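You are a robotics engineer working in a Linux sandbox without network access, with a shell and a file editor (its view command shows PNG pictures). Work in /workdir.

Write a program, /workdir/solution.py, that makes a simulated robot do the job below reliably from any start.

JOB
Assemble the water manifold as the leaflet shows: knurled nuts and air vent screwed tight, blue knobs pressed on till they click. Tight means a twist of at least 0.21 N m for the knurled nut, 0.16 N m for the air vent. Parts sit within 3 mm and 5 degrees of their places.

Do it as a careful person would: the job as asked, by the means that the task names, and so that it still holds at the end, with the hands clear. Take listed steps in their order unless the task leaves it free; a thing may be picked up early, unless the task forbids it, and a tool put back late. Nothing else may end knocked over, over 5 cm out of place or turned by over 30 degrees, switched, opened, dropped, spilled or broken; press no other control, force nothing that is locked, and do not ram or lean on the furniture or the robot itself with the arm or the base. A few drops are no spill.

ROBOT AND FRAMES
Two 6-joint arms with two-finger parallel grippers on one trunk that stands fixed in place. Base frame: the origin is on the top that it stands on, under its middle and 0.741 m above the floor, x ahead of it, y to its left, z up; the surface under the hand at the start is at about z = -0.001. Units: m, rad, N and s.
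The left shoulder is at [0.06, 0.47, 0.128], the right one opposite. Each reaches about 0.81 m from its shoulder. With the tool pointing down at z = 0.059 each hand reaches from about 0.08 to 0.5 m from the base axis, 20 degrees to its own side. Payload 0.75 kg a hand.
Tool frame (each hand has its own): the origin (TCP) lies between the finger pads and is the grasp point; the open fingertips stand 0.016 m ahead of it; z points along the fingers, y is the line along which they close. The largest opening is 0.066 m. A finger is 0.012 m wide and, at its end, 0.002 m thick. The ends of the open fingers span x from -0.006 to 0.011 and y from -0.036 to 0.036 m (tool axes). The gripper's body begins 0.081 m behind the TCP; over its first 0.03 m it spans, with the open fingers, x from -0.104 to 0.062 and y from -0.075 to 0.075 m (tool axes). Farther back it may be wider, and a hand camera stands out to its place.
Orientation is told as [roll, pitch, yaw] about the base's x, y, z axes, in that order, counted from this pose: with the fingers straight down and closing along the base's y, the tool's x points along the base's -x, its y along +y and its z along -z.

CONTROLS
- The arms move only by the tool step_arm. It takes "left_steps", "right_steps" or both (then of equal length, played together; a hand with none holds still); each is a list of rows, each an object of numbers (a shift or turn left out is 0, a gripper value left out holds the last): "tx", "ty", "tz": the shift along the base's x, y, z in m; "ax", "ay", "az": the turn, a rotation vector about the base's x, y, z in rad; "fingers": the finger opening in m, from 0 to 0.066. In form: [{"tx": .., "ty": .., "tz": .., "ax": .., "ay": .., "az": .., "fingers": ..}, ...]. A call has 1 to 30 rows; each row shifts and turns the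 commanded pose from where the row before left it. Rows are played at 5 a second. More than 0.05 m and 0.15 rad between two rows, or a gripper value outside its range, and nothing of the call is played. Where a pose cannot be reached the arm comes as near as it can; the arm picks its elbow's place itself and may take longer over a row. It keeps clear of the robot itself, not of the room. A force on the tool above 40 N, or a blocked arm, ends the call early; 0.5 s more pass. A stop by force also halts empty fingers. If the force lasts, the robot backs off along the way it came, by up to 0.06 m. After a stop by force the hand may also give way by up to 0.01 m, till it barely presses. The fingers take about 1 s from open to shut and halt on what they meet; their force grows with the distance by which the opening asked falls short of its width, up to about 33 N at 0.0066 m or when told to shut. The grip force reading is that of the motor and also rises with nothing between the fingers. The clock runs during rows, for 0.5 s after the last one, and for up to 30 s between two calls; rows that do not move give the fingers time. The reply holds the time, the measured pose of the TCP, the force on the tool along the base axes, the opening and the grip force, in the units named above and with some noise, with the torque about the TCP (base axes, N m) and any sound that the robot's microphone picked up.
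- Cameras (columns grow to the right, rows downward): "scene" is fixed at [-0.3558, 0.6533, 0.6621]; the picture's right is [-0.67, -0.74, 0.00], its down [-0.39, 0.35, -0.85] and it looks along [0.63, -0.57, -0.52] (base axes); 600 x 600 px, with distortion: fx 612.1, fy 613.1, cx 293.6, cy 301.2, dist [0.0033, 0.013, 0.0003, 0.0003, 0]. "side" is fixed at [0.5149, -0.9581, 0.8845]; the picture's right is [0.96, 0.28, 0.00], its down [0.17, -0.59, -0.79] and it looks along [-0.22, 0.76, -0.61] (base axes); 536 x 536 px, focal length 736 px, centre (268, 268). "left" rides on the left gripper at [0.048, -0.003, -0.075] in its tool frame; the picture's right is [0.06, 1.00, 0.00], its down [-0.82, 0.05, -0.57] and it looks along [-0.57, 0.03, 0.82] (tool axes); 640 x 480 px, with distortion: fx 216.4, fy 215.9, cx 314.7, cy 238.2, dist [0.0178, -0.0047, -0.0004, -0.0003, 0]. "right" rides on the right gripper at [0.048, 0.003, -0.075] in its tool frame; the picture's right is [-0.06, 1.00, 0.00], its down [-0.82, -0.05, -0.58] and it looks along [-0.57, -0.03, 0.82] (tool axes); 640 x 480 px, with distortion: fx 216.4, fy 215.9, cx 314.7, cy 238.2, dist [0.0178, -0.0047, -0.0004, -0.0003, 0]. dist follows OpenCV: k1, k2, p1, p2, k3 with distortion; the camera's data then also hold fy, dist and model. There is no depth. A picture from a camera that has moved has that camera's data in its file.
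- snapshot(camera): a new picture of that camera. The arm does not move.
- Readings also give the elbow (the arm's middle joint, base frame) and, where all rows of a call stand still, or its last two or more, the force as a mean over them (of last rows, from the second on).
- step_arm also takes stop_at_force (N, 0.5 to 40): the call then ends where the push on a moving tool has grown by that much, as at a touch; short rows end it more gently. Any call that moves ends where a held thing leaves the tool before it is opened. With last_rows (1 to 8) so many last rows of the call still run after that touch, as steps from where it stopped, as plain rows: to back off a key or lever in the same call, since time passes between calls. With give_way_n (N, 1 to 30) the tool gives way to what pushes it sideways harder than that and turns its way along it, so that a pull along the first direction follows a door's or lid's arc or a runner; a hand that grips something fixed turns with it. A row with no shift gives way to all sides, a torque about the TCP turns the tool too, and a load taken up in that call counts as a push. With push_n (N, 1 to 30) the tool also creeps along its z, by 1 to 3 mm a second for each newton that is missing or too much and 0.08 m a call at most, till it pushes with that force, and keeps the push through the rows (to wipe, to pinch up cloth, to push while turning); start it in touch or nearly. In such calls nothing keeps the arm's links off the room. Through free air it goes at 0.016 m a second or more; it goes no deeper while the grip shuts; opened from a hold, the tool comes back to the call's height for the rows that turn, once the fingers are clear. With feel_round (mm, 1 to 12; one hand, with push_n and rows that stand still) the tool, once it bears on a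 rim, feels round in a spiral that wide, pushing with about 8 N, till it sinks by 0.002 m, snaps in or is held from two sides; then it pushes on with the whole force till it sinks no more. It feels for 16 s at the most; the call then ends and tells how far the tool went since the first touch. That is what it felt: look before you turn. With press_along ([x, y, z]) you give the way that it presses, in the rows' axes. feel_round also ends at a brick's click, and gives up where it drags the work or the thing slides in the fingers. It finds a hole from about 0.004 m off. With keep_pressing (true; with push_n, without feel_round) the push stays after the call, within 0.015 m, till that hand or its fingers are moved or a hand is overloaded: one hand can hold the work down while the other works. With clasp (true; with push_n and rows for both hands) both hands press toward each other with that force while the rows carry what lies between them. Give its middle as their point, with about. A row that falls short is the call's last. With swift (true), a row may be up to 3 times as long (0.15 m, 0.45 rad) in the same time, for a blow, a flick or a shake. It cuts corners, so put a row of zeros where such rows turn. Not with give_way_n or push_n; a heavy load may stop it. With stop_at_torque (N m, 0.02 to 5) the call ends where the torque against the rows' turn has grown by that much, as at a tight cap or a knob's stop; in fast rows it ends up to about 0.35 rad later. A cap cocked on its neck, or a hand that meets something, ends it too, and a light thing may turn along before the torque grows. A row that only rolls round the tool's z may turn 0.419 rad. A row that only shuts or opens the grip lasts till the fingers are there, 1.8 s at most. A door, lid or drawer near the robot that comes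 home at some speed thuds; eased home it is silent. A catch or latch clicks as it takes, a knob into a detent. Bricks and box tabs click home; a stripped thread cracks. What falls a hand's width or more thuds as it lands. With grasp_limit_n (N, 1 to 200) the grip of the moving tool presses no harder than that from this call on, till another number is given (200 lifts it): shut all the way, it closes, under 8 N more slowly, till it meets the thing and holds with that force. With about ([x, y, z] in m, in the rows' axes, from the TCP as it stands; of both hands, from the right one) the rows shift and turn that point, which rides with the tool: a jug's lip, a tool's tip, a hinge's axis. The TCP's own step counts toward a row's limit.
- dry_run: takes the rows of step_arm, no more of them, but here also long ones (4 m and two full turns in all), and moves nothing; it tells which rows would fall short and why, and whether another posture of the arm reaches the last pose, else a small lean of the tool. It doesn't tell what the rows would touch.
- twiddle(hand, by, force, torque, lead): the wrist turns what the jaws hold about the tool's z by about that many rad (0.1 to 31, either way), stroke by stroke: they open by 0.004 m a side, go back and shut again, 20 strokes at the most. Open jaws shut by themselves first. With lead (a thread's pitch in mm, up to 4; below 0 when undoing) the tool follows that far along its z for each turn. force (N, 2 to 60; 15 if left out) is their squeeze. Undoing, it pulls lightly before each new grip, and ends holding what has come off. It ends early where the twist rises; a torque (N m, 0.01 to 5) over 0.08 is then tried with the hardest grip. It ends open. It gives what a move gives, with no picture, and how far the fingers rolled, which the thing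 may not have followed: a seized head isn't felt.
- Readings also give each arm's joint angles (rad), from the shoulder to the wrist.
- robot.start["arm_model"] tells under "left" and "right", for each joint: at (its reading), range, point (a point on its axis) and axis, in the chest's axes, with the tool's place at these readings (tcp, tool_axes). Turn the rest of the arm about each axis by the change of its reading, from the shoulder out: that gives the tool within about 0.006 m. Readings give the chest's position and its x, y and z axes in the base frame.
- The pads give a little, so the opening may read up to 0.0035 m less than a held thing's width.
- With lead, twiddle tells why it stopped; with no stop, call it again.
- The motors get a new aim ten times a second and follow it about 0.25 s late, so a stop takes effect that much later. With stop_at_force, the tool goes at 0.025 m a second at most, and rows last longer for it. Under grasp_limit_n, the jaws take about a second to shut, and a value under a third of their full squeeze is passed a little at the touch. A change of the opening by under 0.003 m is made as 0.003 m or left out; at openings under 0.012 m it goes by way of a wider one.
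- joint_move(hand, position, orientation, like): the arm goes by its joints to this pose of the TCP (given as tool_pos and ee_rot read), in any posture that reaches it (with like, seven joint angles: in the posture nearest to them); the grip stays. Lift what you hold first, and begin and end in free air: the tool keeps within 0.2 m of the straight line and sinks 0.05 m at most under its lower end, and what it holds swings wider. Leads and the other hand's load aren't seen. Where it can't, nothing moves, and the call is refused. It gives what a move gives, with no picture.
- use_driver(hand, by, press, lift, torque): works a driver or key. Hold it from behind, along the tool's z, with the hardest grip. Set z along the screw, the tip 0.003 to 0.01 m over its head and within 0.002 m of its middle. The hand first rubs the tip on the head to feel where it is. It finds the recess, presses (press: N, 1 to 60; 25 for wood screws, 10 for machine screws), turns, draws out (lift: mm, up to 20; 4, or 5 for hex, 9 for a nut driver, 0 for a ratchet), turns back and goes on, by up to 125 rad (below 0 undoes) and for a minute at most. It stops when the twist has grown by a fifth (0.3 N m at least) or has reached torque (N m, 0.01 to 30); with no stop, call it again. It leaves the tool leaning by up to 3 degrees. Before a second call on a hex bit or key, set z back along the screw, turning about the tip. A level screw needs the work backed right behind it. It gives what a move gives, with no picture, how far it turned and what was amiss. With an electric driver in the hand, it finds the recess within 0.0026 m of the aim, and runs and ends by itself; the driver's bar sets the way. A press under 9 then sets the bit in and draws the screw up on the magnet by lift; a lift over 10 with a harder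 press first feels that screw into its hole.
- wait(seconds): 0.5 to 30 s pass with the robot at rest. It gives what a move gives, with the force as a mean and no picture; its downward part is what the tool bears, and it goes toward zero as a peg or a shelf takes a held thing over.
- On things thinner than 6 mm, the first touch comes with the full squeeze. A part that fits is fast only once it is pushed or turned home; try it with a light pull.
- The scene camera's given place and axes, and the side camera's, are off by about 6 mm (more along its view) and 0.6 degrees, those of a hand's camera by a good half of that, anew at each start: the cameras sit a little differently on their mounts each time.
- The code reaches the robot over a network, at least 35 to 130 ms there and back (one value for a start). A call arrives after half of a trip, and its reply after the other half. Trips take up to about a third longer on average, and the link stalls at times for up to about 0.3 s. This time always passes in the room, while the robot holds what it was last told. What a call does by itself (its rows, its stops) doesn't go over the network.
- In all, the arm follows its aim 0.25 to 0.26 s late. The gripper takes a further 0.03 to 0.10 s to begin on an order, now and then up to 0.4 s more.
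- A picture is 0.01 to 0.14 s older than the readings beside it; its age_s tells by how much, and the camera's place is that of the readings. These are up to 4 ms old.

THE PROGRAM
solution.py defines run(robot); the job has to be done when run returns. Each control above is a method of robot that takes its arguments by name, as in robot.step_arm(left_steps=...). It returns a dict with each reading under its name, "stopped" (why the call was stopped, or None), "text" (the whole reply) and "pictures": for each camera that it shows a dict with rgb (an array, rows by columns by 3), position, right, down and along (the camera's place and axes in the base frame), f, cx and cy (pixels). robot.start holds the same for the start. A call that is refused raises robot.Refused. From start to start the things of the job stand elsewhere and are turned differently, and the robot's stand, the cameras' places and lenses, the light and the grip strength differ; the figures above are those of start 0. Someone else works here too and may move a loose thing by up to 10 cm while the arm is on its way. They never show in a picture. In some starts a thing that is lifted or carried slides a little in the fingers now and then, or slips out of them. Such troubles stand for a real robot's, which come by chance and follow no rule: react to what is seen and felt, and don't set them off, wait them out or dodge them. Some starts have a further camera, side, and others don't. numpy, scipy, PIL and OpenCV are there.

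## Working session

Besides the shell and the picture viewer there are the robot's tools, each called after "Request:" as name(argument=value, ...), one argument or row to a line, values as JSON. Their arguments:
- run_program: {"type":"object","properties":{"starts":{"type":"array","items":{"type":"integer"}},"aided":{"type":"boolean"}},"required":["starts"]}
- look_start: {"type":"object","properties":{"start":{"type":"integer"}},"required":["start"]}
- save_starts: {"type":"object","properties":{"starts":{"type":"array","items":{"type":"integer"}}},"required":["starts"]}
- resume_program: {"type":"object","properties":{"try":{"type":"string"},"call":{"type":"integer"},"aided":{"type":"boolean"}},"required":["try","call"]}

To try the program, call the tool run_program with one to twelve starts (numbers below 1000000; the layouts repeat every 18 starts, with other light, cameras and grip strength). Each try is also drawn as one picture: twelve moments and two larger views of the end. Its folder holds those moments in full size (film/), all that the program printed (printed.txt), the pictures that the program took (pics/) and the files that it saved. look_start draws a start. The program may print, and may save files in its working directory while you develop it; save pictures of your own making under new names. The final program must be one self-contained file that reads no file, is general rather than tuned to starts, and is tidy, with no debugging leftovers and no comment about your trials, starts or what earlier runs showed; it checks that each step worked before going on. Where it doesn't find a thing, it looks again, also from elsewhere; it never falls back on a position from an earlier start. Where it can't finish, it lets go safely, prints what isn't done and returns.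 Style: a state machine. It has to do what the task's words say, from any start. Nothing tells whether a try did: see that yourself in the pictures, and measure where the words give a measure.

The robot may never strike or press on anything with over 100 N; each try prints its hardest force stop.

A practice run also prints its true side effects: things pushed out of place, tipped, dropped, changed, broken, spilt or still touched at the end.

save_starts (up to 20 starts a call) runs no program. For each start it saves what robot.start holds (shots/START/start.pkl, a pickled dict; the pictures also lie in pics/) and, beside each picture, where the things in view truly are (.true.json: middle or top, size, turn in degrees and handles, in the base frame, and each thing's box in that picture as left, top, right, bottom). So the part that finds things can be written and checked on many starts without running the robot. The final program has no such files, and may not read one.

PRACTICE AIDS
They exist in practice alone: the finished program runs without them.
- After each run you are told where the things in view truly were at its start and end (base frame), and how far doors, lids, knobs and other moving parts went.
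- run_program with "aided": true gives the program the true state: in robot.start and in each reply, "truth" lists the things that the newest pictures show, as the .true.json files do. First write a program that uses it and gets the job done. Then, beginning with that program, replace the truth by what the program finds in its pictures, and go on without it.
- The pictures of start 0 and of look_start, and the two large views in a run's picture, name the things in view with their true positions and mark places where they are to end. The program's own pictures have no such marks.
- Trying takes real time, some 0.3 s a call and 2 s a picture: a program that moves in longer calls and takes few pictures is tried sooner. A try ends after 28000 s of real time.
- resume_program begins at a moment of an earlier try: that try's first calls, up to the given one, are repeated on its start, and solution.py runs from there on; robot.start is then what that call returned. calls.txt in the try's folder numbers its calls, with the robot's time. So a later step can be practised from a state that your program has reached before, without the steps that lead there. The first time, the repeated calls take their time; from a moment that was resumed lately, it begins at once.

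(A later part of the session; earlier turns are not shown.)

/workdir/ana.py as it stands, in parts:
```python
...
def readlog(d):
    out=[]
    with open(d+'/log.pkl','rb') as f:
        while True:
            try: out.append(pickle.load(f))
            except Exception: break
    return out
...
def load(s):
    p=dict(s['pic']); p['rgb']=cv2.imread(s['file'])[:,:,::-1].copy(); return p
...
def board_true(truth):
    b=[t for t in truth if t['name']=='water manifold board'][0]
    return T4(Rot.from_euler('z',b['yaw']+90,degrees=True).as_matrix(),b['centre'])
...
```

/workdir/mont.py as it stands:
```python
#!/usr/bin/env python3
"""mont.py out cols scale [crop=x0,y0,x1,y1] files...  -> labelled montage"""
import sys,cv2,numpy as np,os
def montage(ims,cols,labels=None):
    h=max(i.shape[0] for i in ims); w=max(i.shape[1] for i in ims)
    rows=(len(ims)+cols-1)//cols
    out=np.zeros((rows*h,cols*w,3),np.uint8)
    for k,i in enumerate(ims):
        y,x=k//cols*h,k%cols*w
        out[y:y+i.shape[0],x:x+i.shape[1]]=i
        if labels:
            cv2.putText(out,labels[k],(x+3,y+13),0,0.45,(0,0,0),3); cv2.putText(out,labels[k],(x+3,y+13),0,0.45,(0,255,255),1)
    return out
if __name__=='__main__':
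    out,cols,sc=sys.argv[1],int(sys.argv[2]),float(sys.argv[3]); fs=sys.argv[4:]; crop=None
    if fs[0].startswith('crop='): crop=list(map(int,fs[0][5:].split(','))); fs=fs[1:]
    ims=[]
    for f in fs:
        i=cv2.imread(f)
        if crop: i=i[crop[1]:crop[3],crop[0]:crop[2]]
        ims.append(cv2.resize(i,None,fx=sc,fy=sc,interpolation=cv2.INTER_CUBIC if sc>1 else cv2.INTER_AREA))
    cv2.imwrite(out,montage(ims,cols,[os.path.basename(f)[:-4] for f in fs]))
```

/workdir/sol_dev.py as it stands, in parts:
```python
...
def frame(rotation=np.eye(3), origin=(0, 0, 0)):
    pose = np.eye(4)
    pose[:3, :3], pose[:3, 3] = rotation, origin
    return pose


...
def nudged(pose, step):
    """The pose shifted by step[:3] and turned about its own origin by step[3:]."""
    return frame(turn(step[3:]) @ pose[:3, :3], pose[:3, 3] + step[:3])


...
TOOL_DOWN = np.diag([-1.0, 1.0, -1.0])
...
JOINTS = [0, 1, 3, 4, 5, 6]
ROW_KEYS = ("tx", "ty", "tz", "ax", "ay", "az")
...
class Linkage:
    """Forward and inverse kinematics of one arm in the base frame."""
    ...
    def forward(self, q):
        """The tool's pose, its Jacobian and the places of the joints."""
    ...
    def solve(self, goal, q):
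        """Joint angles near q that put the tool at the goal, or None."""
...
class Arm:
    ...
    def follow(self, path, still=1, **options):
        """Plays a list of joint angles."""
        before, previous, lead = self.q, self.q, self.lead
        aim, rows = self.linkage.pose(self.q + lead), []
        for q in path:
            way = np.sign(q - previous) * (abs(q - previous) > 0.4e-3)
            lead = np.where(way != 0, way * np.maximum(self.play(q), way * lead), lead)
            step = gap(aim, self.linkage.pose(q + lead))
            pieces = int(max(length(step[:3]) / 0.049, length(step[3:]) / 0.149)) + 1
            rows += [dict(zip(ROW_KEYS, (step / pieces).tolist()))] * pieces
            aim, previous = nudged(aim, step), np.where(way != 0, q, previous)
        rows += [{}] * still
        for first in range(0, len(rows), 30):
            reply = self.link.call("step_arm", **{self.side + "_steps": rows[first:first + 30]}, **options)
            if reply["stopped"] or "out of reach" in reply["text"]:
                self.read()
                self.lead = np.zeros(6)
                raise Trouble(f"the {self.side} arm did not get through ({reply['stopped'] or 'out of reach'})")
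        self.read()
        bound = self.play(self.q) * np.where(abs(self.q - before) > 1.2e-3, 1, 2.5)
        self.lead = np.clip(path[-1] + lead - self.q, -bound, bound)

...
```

```bash
cd /workdir; grep -v -e settle -e ' see ' runs/011_start5/dev.txt | grep -e push -e roll -e tight -e '>' -e open -e ' left ' | sed -e 's/ F \[.*part/ part/' -e 's/step_arm//' | cut -c1-150 | head -110
```

```text
60 push22 tcp [-66.4 99.6 94.1] w 11.5 part ('[-69.0 99.0 84.0]', (1, -129.0))
63 open tcp [-67.5 100.8 92.5] w 23.7 part ('[-70.0 100.0 84.0]', (1, -129.0))
65 left tcp [-67.3 99.3 152.4] w 23.7 part ('[-70.0 100.0 84.0]', (1, -129.0))
97 push4 tcp [-69.6 99.5 83.8] w 30.8 part ('[-69.0 99.0 72.0]', (0, 36.0))
98 roll 2.600 got -2.601 T -0.08 [-68.6 100.5 81.9] [0.2, 1.4, 4.5] 108.8
99 roll tcp [-68.9 100.3 81.7] w 30.4 part ('[-70.0 100.0 70.0]', (2, -110.0))
100 roll 0.956 got -0.965 T -0.09 [-68.9 99.6 81.6] [-0.9, 3.8, 7.0] 111.0
101 roll tcp [-69.0 99.5 81.6] w 30.4 part ('[-70.0 100.0 70.0]', (1, -165.0))
103 roll -5.215 got 5.204 T 0.03 [-71.7 101.8 75.7] [-3.5, 4.5, 0.5] 115.7
108 roll 2.600 got -2.605 T -0.09 [-69.5 99.6 72.8] [-2.5, 4.5, 5.0] 125.8
109 roll tcp [-69.2 99.2 73.0] w 30.6 part ('[-70.0 100.0 68.0]', (0, 51.0))
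110 roll 2.598 got -2.610 T -0.09 [-69.9 100.0 70.8] [-3.6, 7.1, 5.5] 130.5
111 roll tcp [-70.2 100.0 70.8] w 30.6 part ('[-70.0 100.0 68.0]', (0, -96.0))
113 roll -5.218 got 5.199 T 0.05 [-70.7 98.7 65.4] [1.8, -2.5, 2.0] 135.1
118 roll 2.600 got -2.604 T -0.16 [-73.5 100.4 68.2] [-1.7, 0.6, -2.8] 146.2
119 roll tcp [-73.5 100.4 68.2] w 29.2 part ('[-73.0 100.0 70.0]', (1, 115.0))
120    >  {'stopped': 'stopped in row 20 (left hand): the torque grew by the amount asked; the commanded pose is now the measured one', 'stopped in ro
120 roll 2.600 got -2.570 T 0.25 [-72.3 100.4 67.9] [-1.6, 3.6, -5.1] 151.0
121 roll tcp [-72.3 100.4 67.9] w 29.9 part ('[-73.0 101.0 70.0]', (1, -27.0))
123 roll 0.012 got 0.000 T 0.02 [-72.4 100.5 67.8] [-1.3, 3.0, -6.9] 153.3
124 roll 0.012 got -0.007 T -0.12 [-72.3 100.5 67.8] [-0.5, 0.7, -6.3] 154.2
125 tight tcp [-72.3 100.5 67.8] w 29.2 part ('[-73.0 101.0 69.0]', (1, -26.0))
126 roll 0.012 got -0.007 T -0.25 [-72.4 100.5 67.7] [0.8, -2.0, -5.1] 155.3
127 roll 0.012 got -0.007 T -0.25 [-72.3 100.6 67.7] [-1.1, 0.2, -7.3] 156.2
128 roll 0.012 got -0.014 T -0.26 [-72.2 100.6 67.7] [0.0, -1.8, -5.7] 157.2
129 roll 0.012 got -0.008 T -0.26 [-72.2 100.6 67.7] [0.5, 0.1, -6.8] 158.1
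130 tight tcp [-72.2 100.6 67.7] w 29.2 part ('[-73.0 101.0 69.0]', (1, -29.0))
131 roll 0.012 got -0.021 T -0.24 [-72.3 100.6 67.6] [-0.3, -0.1, -6.0] 159.2
132 roll 0.012 got -0.005 T -0.26 [-72.3 100.6 67.6] [0.1, 1.1, -6.3] 160.1
133 roll 0.012 got -0.012 T -0.33 [-72.2 100.6 67.6] [-0.8, -0.2, -5.5] 161.1
134 roll 0.012 got -0.010 T -0.31 [-72.2 100.6 67.6] [-0.2, -0.3, -5.9] 162.1
135 tight tcp [-72.2 100.6 67.6] w 29.2 part ('[-73.0 101.0 69.0]', (1, -31.0))
136 roll 0.050 got -0.039 T -0.53 [-71.4 100.7 67.6] [0.7, -0.5, -7.0] 163.1
137 roll 0.050 got -0.051 T -0.56 [-70.1 100.7 67.5] [1.9, -0.5, -7.3] 164.1
138 roll 0.050 got -0.056 T -0.46 [-69.5 101.0 67.1] [2.9, -1.6, -6.2] 165.0
139 roll 0.050 got -0.069 T -0.08 [-71.0 101.1 66.7] [-0.7, 1.0, -9.2] 165.9
140 tight tcp [-68.9 99.2 64.7] w 29.4 part ('[-71.0 102.0 68.0]', (0, -44.0))
142 open tcp [-71.4 103.4 66.6] w 42.1 part ('[-76.0 100.0 68.0]', (0, -42.0))
144 left tcp [-72.2 100.8 123.1] w 42.6 part ('[-78.0 111.0 66.0]', (0, -43.0))
186 push4 tcp [-69.1 -135.7 101.6] w 29.2 part ('[-69.0 -136.0 91.0]', (3, -90.0))
187    >  {'right hand out of reach, approached as far as the arm can': 'row 15 (row 15: joint 6 at its end (1 is at the shoulder); short by 0.0 m and
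187 roll 2.600 got 1.958 T -0.06 [-69.7 -138.1 102.0] [-5.1, -8.5, 6.4] 220.1
188 roll tcp [-69.7 -138.1 102.0] w 29.2 part ('[-70.0 -138.0 91.0]', (4, 158.0))
189    >  {'right hand out of reach, approached as far as the arm can': 'row 1 (row 1: joint 6 at its end (1 is at the shoulder); short by 0.0 m and 0
189 roll 2.600 got 0.002 T -0.03 [-69.6 -138.0 101.9] [-4.0, -6.3, 7.2] 220.9
190 roll tcp [-69.6 -138.0 101.9] w 29.2 part ('[-70.0 -138.0 91.0]', (4, 158.0))
191    >  {'right hand out of reach, approached as far as the arm can': 'row 1 (row 1: joint 6 at its end (1 is at the shoulder); short by 0.0 m and 0
191 roll 2.600 got 0.000 T -0.02 [-69.6 -138.0 101.9] [-4.1, -5.9, 6.7] 221.8
192 roll tcp [-69.6 -138.0 101.9] w 29.0 part ('[-70.0 -138.0 91.0]', (4, 158.0))
194    >  {'right hand out of reach, approached as far as the arm can': 'row 1 (row 1: joint 6 at its end (1 is at the shoulder); short by 0.0 m and 0
194 roll 0.459 got 0.000 T -0.03 [-68.4 -137.8 98.3] [-2.4, -3.6, 1.8] 223.6
200    >  {'right hand out of reach, approached as far as the arm can': 'row 1 (row 1: joint 6 at its end (1 is at the shoulder); short by 0.0 m and 0
200 roll 2.600 got 0.007 T -0.05 [-70.7 -137.0 94.7] [-0.3, 1.6, -3.0] 231.1
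201 roll tcp [-70.7 -137.0 94.7] w 0.2 part ('[28.0 -160.0 15.0]', (90, 180.0))
202    >  {'right hand out of reach, approached as far as the arm can': 'row 1 (row 1: joint 6 at its end (1 is at the shoulder); short by 0.0 m and 0
202 roll 2.600 got 0.000 T -0.02 [-70.7 -136.9 94.7] [1.1, 0.6, -3.4] 232.1
203 roll tcp [-70.7 -136.9 94.7] w 0.2 part ('[28.0 -160.0 15.0]', (90, 180.0))
204    >  {'right hand out of reach, approached as far as the arm can': 'row 1 (row 1: joint 6 at its end (1 is at the shoulder); short by 0.0 m and 0
204 roll 2.600 got 0.000 T 0.02 [-70.7 -136.9 94.7] [0.9, 0.8, -2.5] 233.0
205 roll tcp [-70.7 -136.9 94.7] w 0.2 part ('[28.0 -160.0 15.0]', (90, 180.0))
207    >  {'right hand out of reach, approached as far as the arm can': 'row 1 (row 1: joint 6 at its end (1 is at the shoulder); short by 0.0 m and 0
207 roll 0.459 got 0.000 T -0.03 [-70.6 -136.9 94.7] [-2.1, -0.8, -3.8] 235.2
213    >  {'right hand out of reach, approached as far as the arm can': 'row 1 (row 1: joint 6 at its end (1 is at the shoulder); short by 0.002 m and
213 roll 2.600 got 0.000 T 0.05 [-70.0 -134.2 96.1] [-0.6, -1.8, 1.6] 242.7
214 roll tcp [-70.0 -134.2 96.1] w 0.0 part ('[28.0 -160.0 15.0]', (90, 180.0))
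215    >  {'right hand out of reach, approached as far as the arm can': 'row 1 (row 1: joint 6 at its end (1 is at the shoulder); short by 0.001 m and
215 roll 2.600 got -0.001 T 0.00 [-70.0 -134.2 96.1] [-1.5, -4.1, 0.0] 243.5
216 roll tcp [-70.0 -134.2 96.1] w 0.0 part ('[28.0 -160.0 15.0]', (90, 180.0))
217    >  {'right hand out of reach, approached as far as the arm can': 'row 1 (row 1: joint 6 at its end (1 is at the shoulder); short by 0.001 m and
217 roll 2.600 got -0.000 T -0.02 [-70.1 -134.3 96.1] [-2.3, -4.2, -1.0] 244.3
218 roll tcp [-70.1 -134.3 96.1] w 0.0 part ('[28.0 -160.0 15.0]', (90, 180.0))
220    >  {'right hand out of reach, approached as far as the arm can': 'row 1 (row 1: joint 6 at its end (1 is at the shoulder); short by 0.001 m and
220 roll 0.459 got -0.000 T -0.01 [-68.5 -135.5 96.0] [-3.7, -7.4, -1.4] 246.3
222    >  {'right hand out of reach, approached as far as the arm can': 'row 1 (row 1: joint 6 at its end (1 is at the shoulder); short by 0.004 m and
```

```bash
cd /workdir && for d in runs/004_* runs/006_* runs/008_* runs/011_*; do echo $d $(stat -c %y $d/solution.py | cut -c12-19) $(ls -tr --time-style=+%T -l $d/pics | awk 'NR==2{print $6} END{print $6, NR/2}') $(stat -c %y $d/film.png | cut -c12-19) $(tail -1 $d/calls.txt | cut -c1-40); done; grep -v -e settle -e ' see ' runs/011_start5/dev.txt | awk '($1>=20 && $1<=62)||($1>=150 && $1<=186)' | cut -c1-150 | head -30; python3 mont.py v/a.png 8 0.55 $(ls runs/011_start5/dbg/* | grep -e 0060 -e 0063 -e 0097 -e 0101 -e 0109 -e 0111 -e 0119 -e 0140 -e 0144 -e _above -e '01[678]._[ghip]' -e 0188 | tail -16)
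```

```text
runs/004_start0 00:26:40 00:00:00 00:00:00 77.5 00:00:00 153 197.0 s snapshot
runs/004_start10 00:26:40 00:00:00 00:00:00 77.5 00:00:00 153 202.0 s snapshot
runs/004_start2 00:26:41 00:00:00 00:00:00 77.5 00:00:00 153 207.3 s snapshot
runs/006_start13 00:45:42 00:00:00 00:00:00 30.5 00:00:00 246 280.5 s step_arm
runs/006_start14 00:45:42 00:00:00 00:00:00 26.5 00:00:00 235 246.1 s step_arm
runs/006_start2 00:45:43 00:00:00 00:00:00 30.5 00:00:00 246 287.0 s step_arm
runs/008_start0 00:55:31 00:00:00 00:00:00 55.5 00:00:00 143 457.9 s snapshot
runs/011_start5 09:02:10 00:00:00 00:00:00 67.5 00:00:00 222 248.1 s step_arm
22 fit [-0.3 0.9 -22.8] 0.6516858742991585
32 grip tcp [32.1 61.9 35.6] w 11.5 F [-0.2, 0.6, -0.1] [0.07, 0.06, 0.0] 33.0 part ('[30.0 61.0 23.0]', (0, -129.0))
34 lift tcp [31.7 61.3 151.7] w 11.5 F [0.5, -0.3, -5.2] [-0.14, -0.18, -0.02] 32.4 part ('[30.0 61.0 139.0]', (0, -129.0))
46 over tcp [-67.9 100.4 103.8] w 11.5 F [0.6, -1.7, 1.9] [-0.14, -0.09, 0.01] 33.3 part ('[-70.0 100.0 92.0]', (0, -129.0))
54 over tcp [-67.6 100.0 103.2] w 11.5 F [0.5, -2.4, -2.8] [0.23, 0.08, 0.01] 33.5 part ('[-70.0 100.0 91.0]', (0, -129.0))
56 in-2 tcp [-67.1 99.7 97.4] w 11.5 F [1.1, -0.4, 3.4] [0.16, 0.16, 0.03] 33.0 part ('[-69.0 100.0 85.0]', (0, -129.0))
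58 in-7 tcp [-67.0 99.5 96.5] w 11.5 F [0.3, -0.2, 13.5] [0.26, 0.29, 0.05] 32.6 part ('[-69.0 99.0 84.0]', (1, -129.0))
60 push22 tcp [-66.4 99.6 94.1] w 11.5 F [-4.0, 5.5, 22.2] [0.29, 0.33, 0.05] 32.9 part ('[-69.0 99.0 84.0]', (1, -129.0))
151 fit [1.1 1.2 -26.7] 0.4089456228672385
162 grip tcp [84.5 -246.2 38.7] w 29.2 F [-6.3, -6.4, 1.0] [-0.04, 0.02, 0.02] 32.6 part ('[84.0 -247.0 27.0]', (2, -90.0))
164 lift tcp [86.4 -242.9 155.9] w 29.2 F [-0.8, -1.3, -6.0] [0.12, -0.26, 0.01] 32.8 part ('[86.0 -244.0 144.0]', (3, -90.0))
169 over tcp [-69.5 -136.2 108.1] w 29.2 F [0.2, 1.7, 2.6] [-0.22, 0.04, -0.02] 33.5 part ('[-70.0 -136.0 97.0]', (3, -90.0))
180 over tcp [-69.9 -135.8 106.3] w 29.2 F [0.0, -0.8, -5.2] [0.05, 0.03, -0.05] 33.5 part ('[-70.0 -136.0 95.0]', (2, -90.0))
182 in-1 tcp [-68.9 -135.6 101.8] w 29.2 F [1.4, 0.8, 4.4] [-0.25, 0.15, 0.02] 32.5 part ('[-69.0 -136.0 91.0]', (2, -90.0))
184 in-4 tcp [-69.1 -135.7 101.6] w 29.2 F [4.3, 7.5, 5.8] [-0.28, 0.14, -0.01] 33.3 part ('[-69.0 -136.0 91.0]', (3, -90.0))
186 push4 tcp [-69.1 -135.7 101.6] w 29.2 F [4.2, 7.1, 7.4] [-0.29, 0.1, -0.01] 32.2 part ('[-69.0 -136.0 91.0]', (3, -90.0))
```

View /workdir/v/a.png

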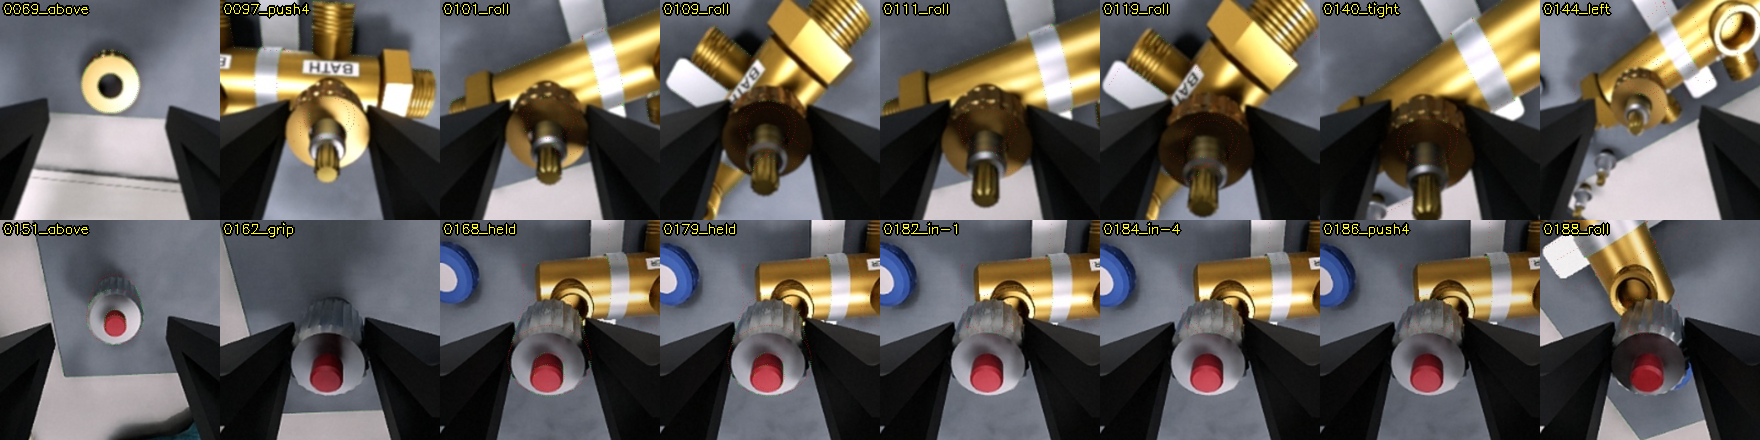

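```bash
cd /workdir
cat > trace.py <<'E'
import sys; from ana import *
d,lo,hi=sys.argv[1],int(sys.argv[2]),int(sys.argv[3]); py=float(sys.argv[4])/1e3
L=readlog(d); B=board_true(L[0][3]['truth']); Bi=np.linalg.inv(B); last=None
for n,name,kw,r in L:
    if name=='snapshot' and lo<=n<=hi:
        o=[]
        for t in r['truth']:
            c=Bi[:3,:3]@t['centre']+Bi[:3,3]
            if t['name']=='manifold bar' or np.hypot(c[0]+.07,c[1]-py)<.02: o.append('%s %s y%d t%s'%(t['name'].split()[-1],np.round(c*1e3).astype(int),t['yaw'],t.get('tilt')))
        o=' | '.join(sorted(o))
        if o!=last: print(n,o)
        last=o
E
python3 trace.py runs/011_start5 54 144 100 | head -24; python3 trace.py runs/008_start0 76 102 100|head -14; python3 - <<'E'
import json
for t in json.load(open('/workdir/shots/0/pics/000_scene.true.json'))[:16:1]:
    if t['name'] in('manifold bar','air vent'): print(t)
E
```

```text
54 bar [-70  -1  32] y-90 t0 | insert [-70 100  91] y-129 t0
56 bar [-70  -1  32] y-90 t0 | insert [-69 100  85] y-129 t0
58 bar [-70  -1  32] y-90 t0 | insert [-69  99  84] y-129 t1
63 bar [-70  -1  32] y-90 t0 | insert [-70 100  84] y-129 t1
83 bar [-70  -1  32] y-90 t0 | insert [-70 100  84] y-129 t1 | nut [-69 100 109] y36 t0
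89 bar [-70  -1  32] y-90 t0 | insert [-70 100  84] y-129 t1 | nut [-70 100  89] y36 t0
91 bar [-70  -1  32] y-90 t0 | insert [-70 100  84] y-129 t1 | nut [-70 100  83] y36 t0
93 bar [-70  -1  32] y-90 t0 | insert [-70 100  84] y-129 t0 | nut [-69 100  75] y36 t0
95 bar [-70  -1  32] y-90 t0 | insert [-69  99  81] y-129 t0 | nut [-69  99  72] y36 t0
99 bar [-70  -1  32] y-90 t0 | insert [-69  99  79] y-142 t2 | nut [-70 100  70] y-110 t2
101 bar [-70  -1  32] y-90 t0 | insert [-70  99  79] y-143 t1 | nut [-70 100  70] y-165 t1
109 bar [-70  -1  32] y-90 t0 | insert [-70 100  77] y-148 t0 | nut [-70 100  68] y51 t0
111 bar [-70  -1  32] y-90 t0 | insert [-70 100  77] y-152 t0 | nut [-70 100  68] y-96 t0
119 bar [-72   0  34] y-89 t1 | insert [-73 100  79] y-154 t1 | nut [-73 100  70] y115 t1
121 bar [-72   0  34] y-89 t1 | insert [-73 100  79] y-158 t1 | nut [-73 101  70] y-27 t1
125 bar [-72   0  34] y-89 t1 | insert [-73 100  79] y-158 t1 | nut [-73 101  69] y-26 t1
130 bar [-72   0  34] y-89 t1 | insert [-73 101  79] y-158 t1 | nut [-73 101  69] y-29 t1
135 bar [-72   0  34] y-89 t1 | insert [-73 101  79] y-158 t1 | nut [-73 101  69] y-31 t1
140 bar [-71   1  33] y-90 t1 | insert [-71 102  78] y-159 t1 | nut [-71 102  68] y-44 t0
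142 bar [-74  -1  33] y-89 t1 | insert [-76  99  78] y-157 t0 | nut [-76 100  68] y-42 t0
144 bar [-75  10  32] y-89 t0 | insert [-78 112  75] y-158 t1 | nut [-78 111  66] y-43 t0
76 bar [-70  -1  32] y-93 t0 | insert [-70 100  81] y-144 t1 | nut [-69 101 109] y-35 t0
78 bar [-70  -1  32] y-93 t0 | insert [-70 100  81] y-144 t1 | nut [-69 101  90] y-35 t0
80 bar [-70  -1  32] y-93 t0 | insert [-70 100  81] y-144 t1 | nut [-69 101  83] y-35 t0
82 bar [-70  -1  32] y-93 t0 | insert [-70 100  81] y-144 t1 | nut [-70 100  77] y-35 t0
84 bar [-70  -1  32] y-93 t0 | insert [-70 100  81] y-144 t1 | nut [-70 100  72] y-35 t0
86 bar [-70  -1  32] y-93 t0 | insert [-69 100  80] y-144 t0 | nut [-70 100  71] y-35 t0
88 bar [-70  -1  32] y-93 t0 | insert [-69 100  80] y-144 t0 | nut [-70 100  71] y-36 t0
90 bar [-70  -1  32] y-93 t0 | insert [-69 100  79] y-147 t2 | nut [-69 101  70] y-28 t2
92 bar [-70  -1  32] y-93 t0 | insert [-69 100  79] y-148 t2 | nut [-70  99  70] y119 t2
94 bar [-70  -1  32] y-93 t0 | insert [-69 100  77] y-155 t0 | nut [-69 100  68] y-62 t0
96 bar [-70  -1  32] y-93 t0 | insert [-69 100  76] y-162 t0 | nut [-69 100  67] y-40 t0
98 bar [-70  -1  32] y-93 t0 | insert [-69 100  74] y-168 t1 | nut [-69 101  65] y-76 t0Traceback (most recent call last):
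  File "<stdin>", line 2, in <module>
KeyError: slice(None, 16, 1)
```

```bash
cd /workdir && export OMP_NUM_THREADS=1 OPENBLAS_NUM_THREADS=1 && cat > exp/k1.py <<'E'
import sys; sys.path.insert(0,'/workdir')
from sol_dev import *
import ana
for d in sys.argv[1:]:
  L=ana.readlog(d); st=L[0][3]
  for h in('left','right'):
    lk=Linkage(st['arm_model'][h],np.array(st['chest position']))
    told=lambda r:frame(Rotation.from_euler("xyz", r[h+"_ee_rot"]).as_matrix()@TOOL_DOWN,r[h+"_tool_pos"])
    aim=told(st); X=[];Y=[];M=[]
    for n,name,kw,r in L[1:]:
        if name!='step_arm' or h+'_steps' not in kw: continue
        if r['stopped'] or 'push_n' in kw or 'out of reach' in r['text']: break
        for row in kw[h+'_steps']: aim=nudged(aim,np.array([row.get(k,0) for k in ROW_KEYS]))
        q=np.array(r[h+'_joint angles'])[JOINTS]; q=lk.solve(told(r),q); qc=lk.solve(aim,q); J=lk.forward(q)[1]
        X.append(qc-q); Y.append(-J.T@np.r_[r[h+'_contact_force'],r[h+'_wrist_torque']])
    X=np.array(X);Y=np.array(Y)
    if len(X)<15: continue
    o=[]
    for j in range(6):
        A=np.c_[X[:,j],np.ones(len(X))]; c=np.linalg.lstsq(A,Y[:,j],rcond=None)[0]
        o.append('k%.0f b%.2f r%.2f [%.0f %.0f]'%(c[0],c[1],np.std(Y[:,j]-A@c),*np.percentile(X[:,j]*1e3,[10,90])))
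    print(d[5:],h[0],len(X),' | '.join(o))
E
python3 exp/k1.py runs/004_start* runs/006_start* runs/008_start0 runs/011_start5
```

```text
004_start10 l 40 k-2 b0.06 r0.41 [-6 14] | k10 b-0.27 r0.70 [-21 28] | k109 b0.04 r1.68 [-16 14] | k-2 b0.05 r0.16 [-19 8] | k-51 b-0.61 r1.35 [-26 -1] | k-0 b-0.01 r0.03 [-8 19]
006_start13 l 117 k10 b-0.05 r0.32 [-7 4] | k-10 b-0.13 r0.94 [-15 22] | k27 b0.56 r2.24 [-45 2] | k0 b0.01 r0.16 [-3 13] | k30 b0.07 r1.71 [-9 24] | k1 b0.00 r0.03 [-10 5]
006_start13 r 103 k13 b-0.01 r0.31 [-7 2] | k-18 b-0.04 r1.06 [-8 41] | k10 b0.29 r2.44 [-98 -5] | k8 b-0.04 r0.18 [0 11] | k6 b0.02 r1.94 [-6 52] | k2 b0.00 r0.03 [-8 3]
006_start14 l 110 k19 b0.05 r0.29 [-11 -0] | k-14 b-0.15 r1.03 [-14 26] | k13 b0.32 r2.32 [-64 -2] | k2 b-0.01 r0.15 [1 13] | k14 b-0.01 r1.84 [-8 36] | k1 b0.01 r0.03 [-12 1]
006_start14 r 103 k6 b-0.05 r0.34 [-5 10] | k-18 b-0.04 r1.11 [-3 40] | k15 b0.29 r2.45 [-88 -5] | k2 b0.00 r0.18 [-4 9] | k1 b-0.10 r1.86 [-7 49] | k0 b-0.00 r0.03 [-6 7]
006_start2 l 110 k19 b0.07 r0.26 [-7 1] | k-8 b-0.09 r0.91 [-15 28] | k15 b0.39 r2.06 [-62 2] | k2 b0.02 r0.14 [-1 10] | k6 b0.05 r1.68 [-6 36] | k0 b-0.00 r0.03 [-12 3]
006_start2 r 110 k2 b-0.01 r0.39 [-8 6] | k-12 b-0.26 r1.26 [-8 37] | k33 b0.63 r2.57 [-58 -1] | k1 b0.02 r0.18 [-6 10] | k2 b0.03 r1.98 [-9 31] | k1 b0.00 r0.03 [-11 4]
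008_start0 l 31 k14 b0.05 r0.23 [-5 6] | k47 b-0.06 r1.15 [-18 21] | k162 b2.72 r1.45 [-27 -4] | k5 b0.02 r0.12 [-9 9] | k-29 b0.41 r1.14 [-3 14] | k1 b-0.01 r0.03 [-6 8]
011_start5 l 36 k5 b-0.04 r0.24 [-6 1] | k47 b-0.22 r1.09 [-16 19] | k152 b2.11 r1.21 [-24 -1] | k-0 b-0.03 r0.12 [1 8] | k-27 b0.16 r0.94 [-6 11] | k-1 b-0.01 r0.03 [-8 2]
011_start5 r 33 k22 b0.01 r0.30 [-4 2] | k32 b-0.11 r1.09 [-33 9] | k153 b-0.61 r1.75 [-8 13] | k8 b0.02 r0.16 [-13 1] | k-40 b-0.24 r1.26 [-10 4] | k1 b-0.00 r0.03 [-4 4]
```

```bash
cd /workdir && export OMP_NUM_THREADS=1 OPENBLAS_NUM_THREADS=1 && cat > exp/k1.py <<'E'
import sys; sys.path.insert(0,'/workdir')
from sol_dev import *
import ana
for d in sys.argv[1:]:
  L=ana.readlog(d); st=L[0][3]
  for h in('left','right'):
    lk=Linkage(st['arm_model'][h],np.array(st['chest position']))
    told=lambda r:frame(Rotation.from_euler("xyz", r[h+"_ee_rot"]).as_matrix()@TOOL_DOWN,r[h+"_tool_pos"])
    aim=told(st); X=[];Y=[];M=[]
    for n,name,kw,r in L[1:]:
        if name!='step_arm' or h+'_steps' not in kw: continue
        if r['stopped'] or 'push_n' in kw or 'out of reach' in r['text']: break
        for row in kw[h+'_steps']: aim=nudged(aim,np.array([row.get(k,0) for k in ROW_KEYS]))
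        q=np.array(r[h+'_joint angles'])[JOINTS]; q=lk.solve(told(r),q); qc=lk.solve(aim,q); P,J,pts=lk.forward(q)
        F,T=np.array(r[h+'_contact_force']),np.array(r[h+'_wrist_torque'])
        X.append(qc-q); Y.append(-np.r_[J[:3,:3].T@F,J[3:,3:].T@T]); M.append(np.linalg.inv(J))
    X=np.array(X);Y=np.array(Y);M=np.array(M)
    if len(X)<15: continue
    o=[]
    for j in range(6):
        A=np.c_[X[:,j],M[:,j]]; c=np.linalg.lstsq(A,Y[:,j],rcond=None)[0]
        o.append('k%.0f sd%.2f r%.2f'%(c[0],Y[:,j].std(),np.std(Y[:,j]-A@c)))
    print(d[5:],h[0],len(X),' | '.join(o))
E
python3 exp/k1.py runs/006_start{2,13} runs/008_start0 runs/011_start5; grep -B1 -A9 '^1[45] ' runs/008_start0/dev.txt | head -14;  awk '$1>=26 && $1<=40' runs/008_start0/dev.txt | grep settle
```

```text
006_start2 l 110 k44 sd0.29 r0.21 | k-6 sd0.97 r0.96 | k47 sd2.08 r1.82 | k8 sd0.05 r0.04 | k8 sd0.18 r0.16 | k1 sd0.03 r0.03
006_start2 r 110 k58 sd0.40 r0.32 | k-17 sd1.34 r1.29 | k72 sd2.72 r2.37 | k8 sd0.05 r0.04 | k4 sd0.16 r0.15 | k3 sd0.03 r0.03
006_start13 l 117 k42 sd0.34 r0.27 | k-8 sd1.01 r1.00 | k71 sd2.27 r1.96 | k5 sd0.05 r0.04 | k13 sd0.22 r0.18 | k1 sd0.03 r0.03
006_start13 r 103 k49 sd0.33 r0.25 | k-13 sd1.14 r1.10 | k85 sd2.43 r2.04 | k11 sd0.06 r0.04 | k13 sd0.19 r0.16 | k3 sd0.03 r0.02
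008_start0 l 31 k50 sd0.25 r0.17 | k44 sd1.52 r0.81 | k155 sd2.15 r1.34 | k5 sd0.05 r0.04 | k23 sd0.18 r0.13 | k2 sd0.03 r0.03
011_start5 l 36 k8 sd0.24 r0.21 | k51 sd1.42 r1.12 | k197 sd1.96 r0.98 | k5 sd0.05 r0.04 | k24 sd0.20 r0.14 | k-2 sd0.03 r0.02
011_start5 r 33 k29 sd0.32 r0.30 | k38 sd1.37 r1.16 | k282 sd2.27 r1.05 | k4 sd0.05 r0.04 | k22 sd0.20 r0.14 | k3 sd0.03 r0.03
13 fit [1.7 -1.2 -22.6] 0.6530305778544279
14     settle [0.7 -1.4 2.2 | -0.0 0.0 0.1] [ 2. 14. -4. -2.  4.  2.]
15     settle [1.9 -1.8 3.2 | -0.2 -0.3 0.1] [  3.  13. -11.  -2.   4.   5.]
16     settle [0.8 2.1 -0.6 | -0.1 -0.1 -0.2] [ -2. -17.  -4.  -2.  -3.  -2.]
17     settle [2.2 1.0 2.0 | -0.1 -0.1 -0.1] [ -5. -19.   0.  -3.   1.  -2.]
18     settle [0.7 -1.6 1.8 | -0.2 -0.2 -0.1] [ -2. -20.  -9.  -3.   4.  -2.]
19     settle [1.1 -1.9 1.1 | -0.4 -0.4 0.1] [  4. -22.  -4.  -2.  -3.   1.]
20     settle [0.5 -0.7 -0.1 | -0.2 -0.1 0.1] [  2. -14.  -5.  -1.  -4.   2.]
21     settle [-0.7 0.2 -1.0 | 0.0 0.1 0.1] [-2. 16. -3.  3. -4.  3.]
24   see left score 0.86 n 50 step [-1.0 2.6 0.4 | -0.3 0.0 -0.1]
24 grip tcp [86.7 196.5 34.7] w 11.5 F [-2.8, 3.2, 1.5] [-0.16, -0.07, -0.04] 32.6 part ('[84.8 196.7 23.0]', (0, -144.0))
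26   see left score 0.94 n 101 step [-1.1 0.9 0.6 | -0.1 -0.2 -0.2]
28     settle [-0.2 0.7 -4.7 | 0.3 0.3 -0.0] [-2. 14.  4.  2. -4. -2.]
29     settle [-0.5 -0.4 -0.3 | 0.3 0.3 -0.0] [-2. 14. -2.  5.  4. -2.]
30     settle [0.8 -2.0 2.9 | -0.3 -0.3 -0.1] [ -0.  13. -11.   1.   4.  -0.]
31     settle [-0.4 -1.0 1.2 | -0.3 -0.1 0.1] [  3. -17.  -4.  -1.   1.   4.]
32     settle [-0.5 0.5 0.2 | -0.0 -0.1 0.1] [  4. -20.  -1.   1.  -4.   5.]
33     settle [-1.0 1.9 -0.4 | 0.4 0.1 -0.0] [  5. -14.   8.  -3.   2.   2.]
34     settle [0.8 0.4 0.2 | -0.1 0.1 -0.1] [  2. -15.   4.  -0.   3.  -2.]
35     settle [0.4 0.4 -0.3 | 0.1 -0.1 -0.1] [ -2. -14.   5.  -0.  -4.  -2.]
38     settle [0.1 0.5 -0.4 | 0.1 -0.1 0.0] [ -2. -14.   7.  -4.  -4.  -1.]
```

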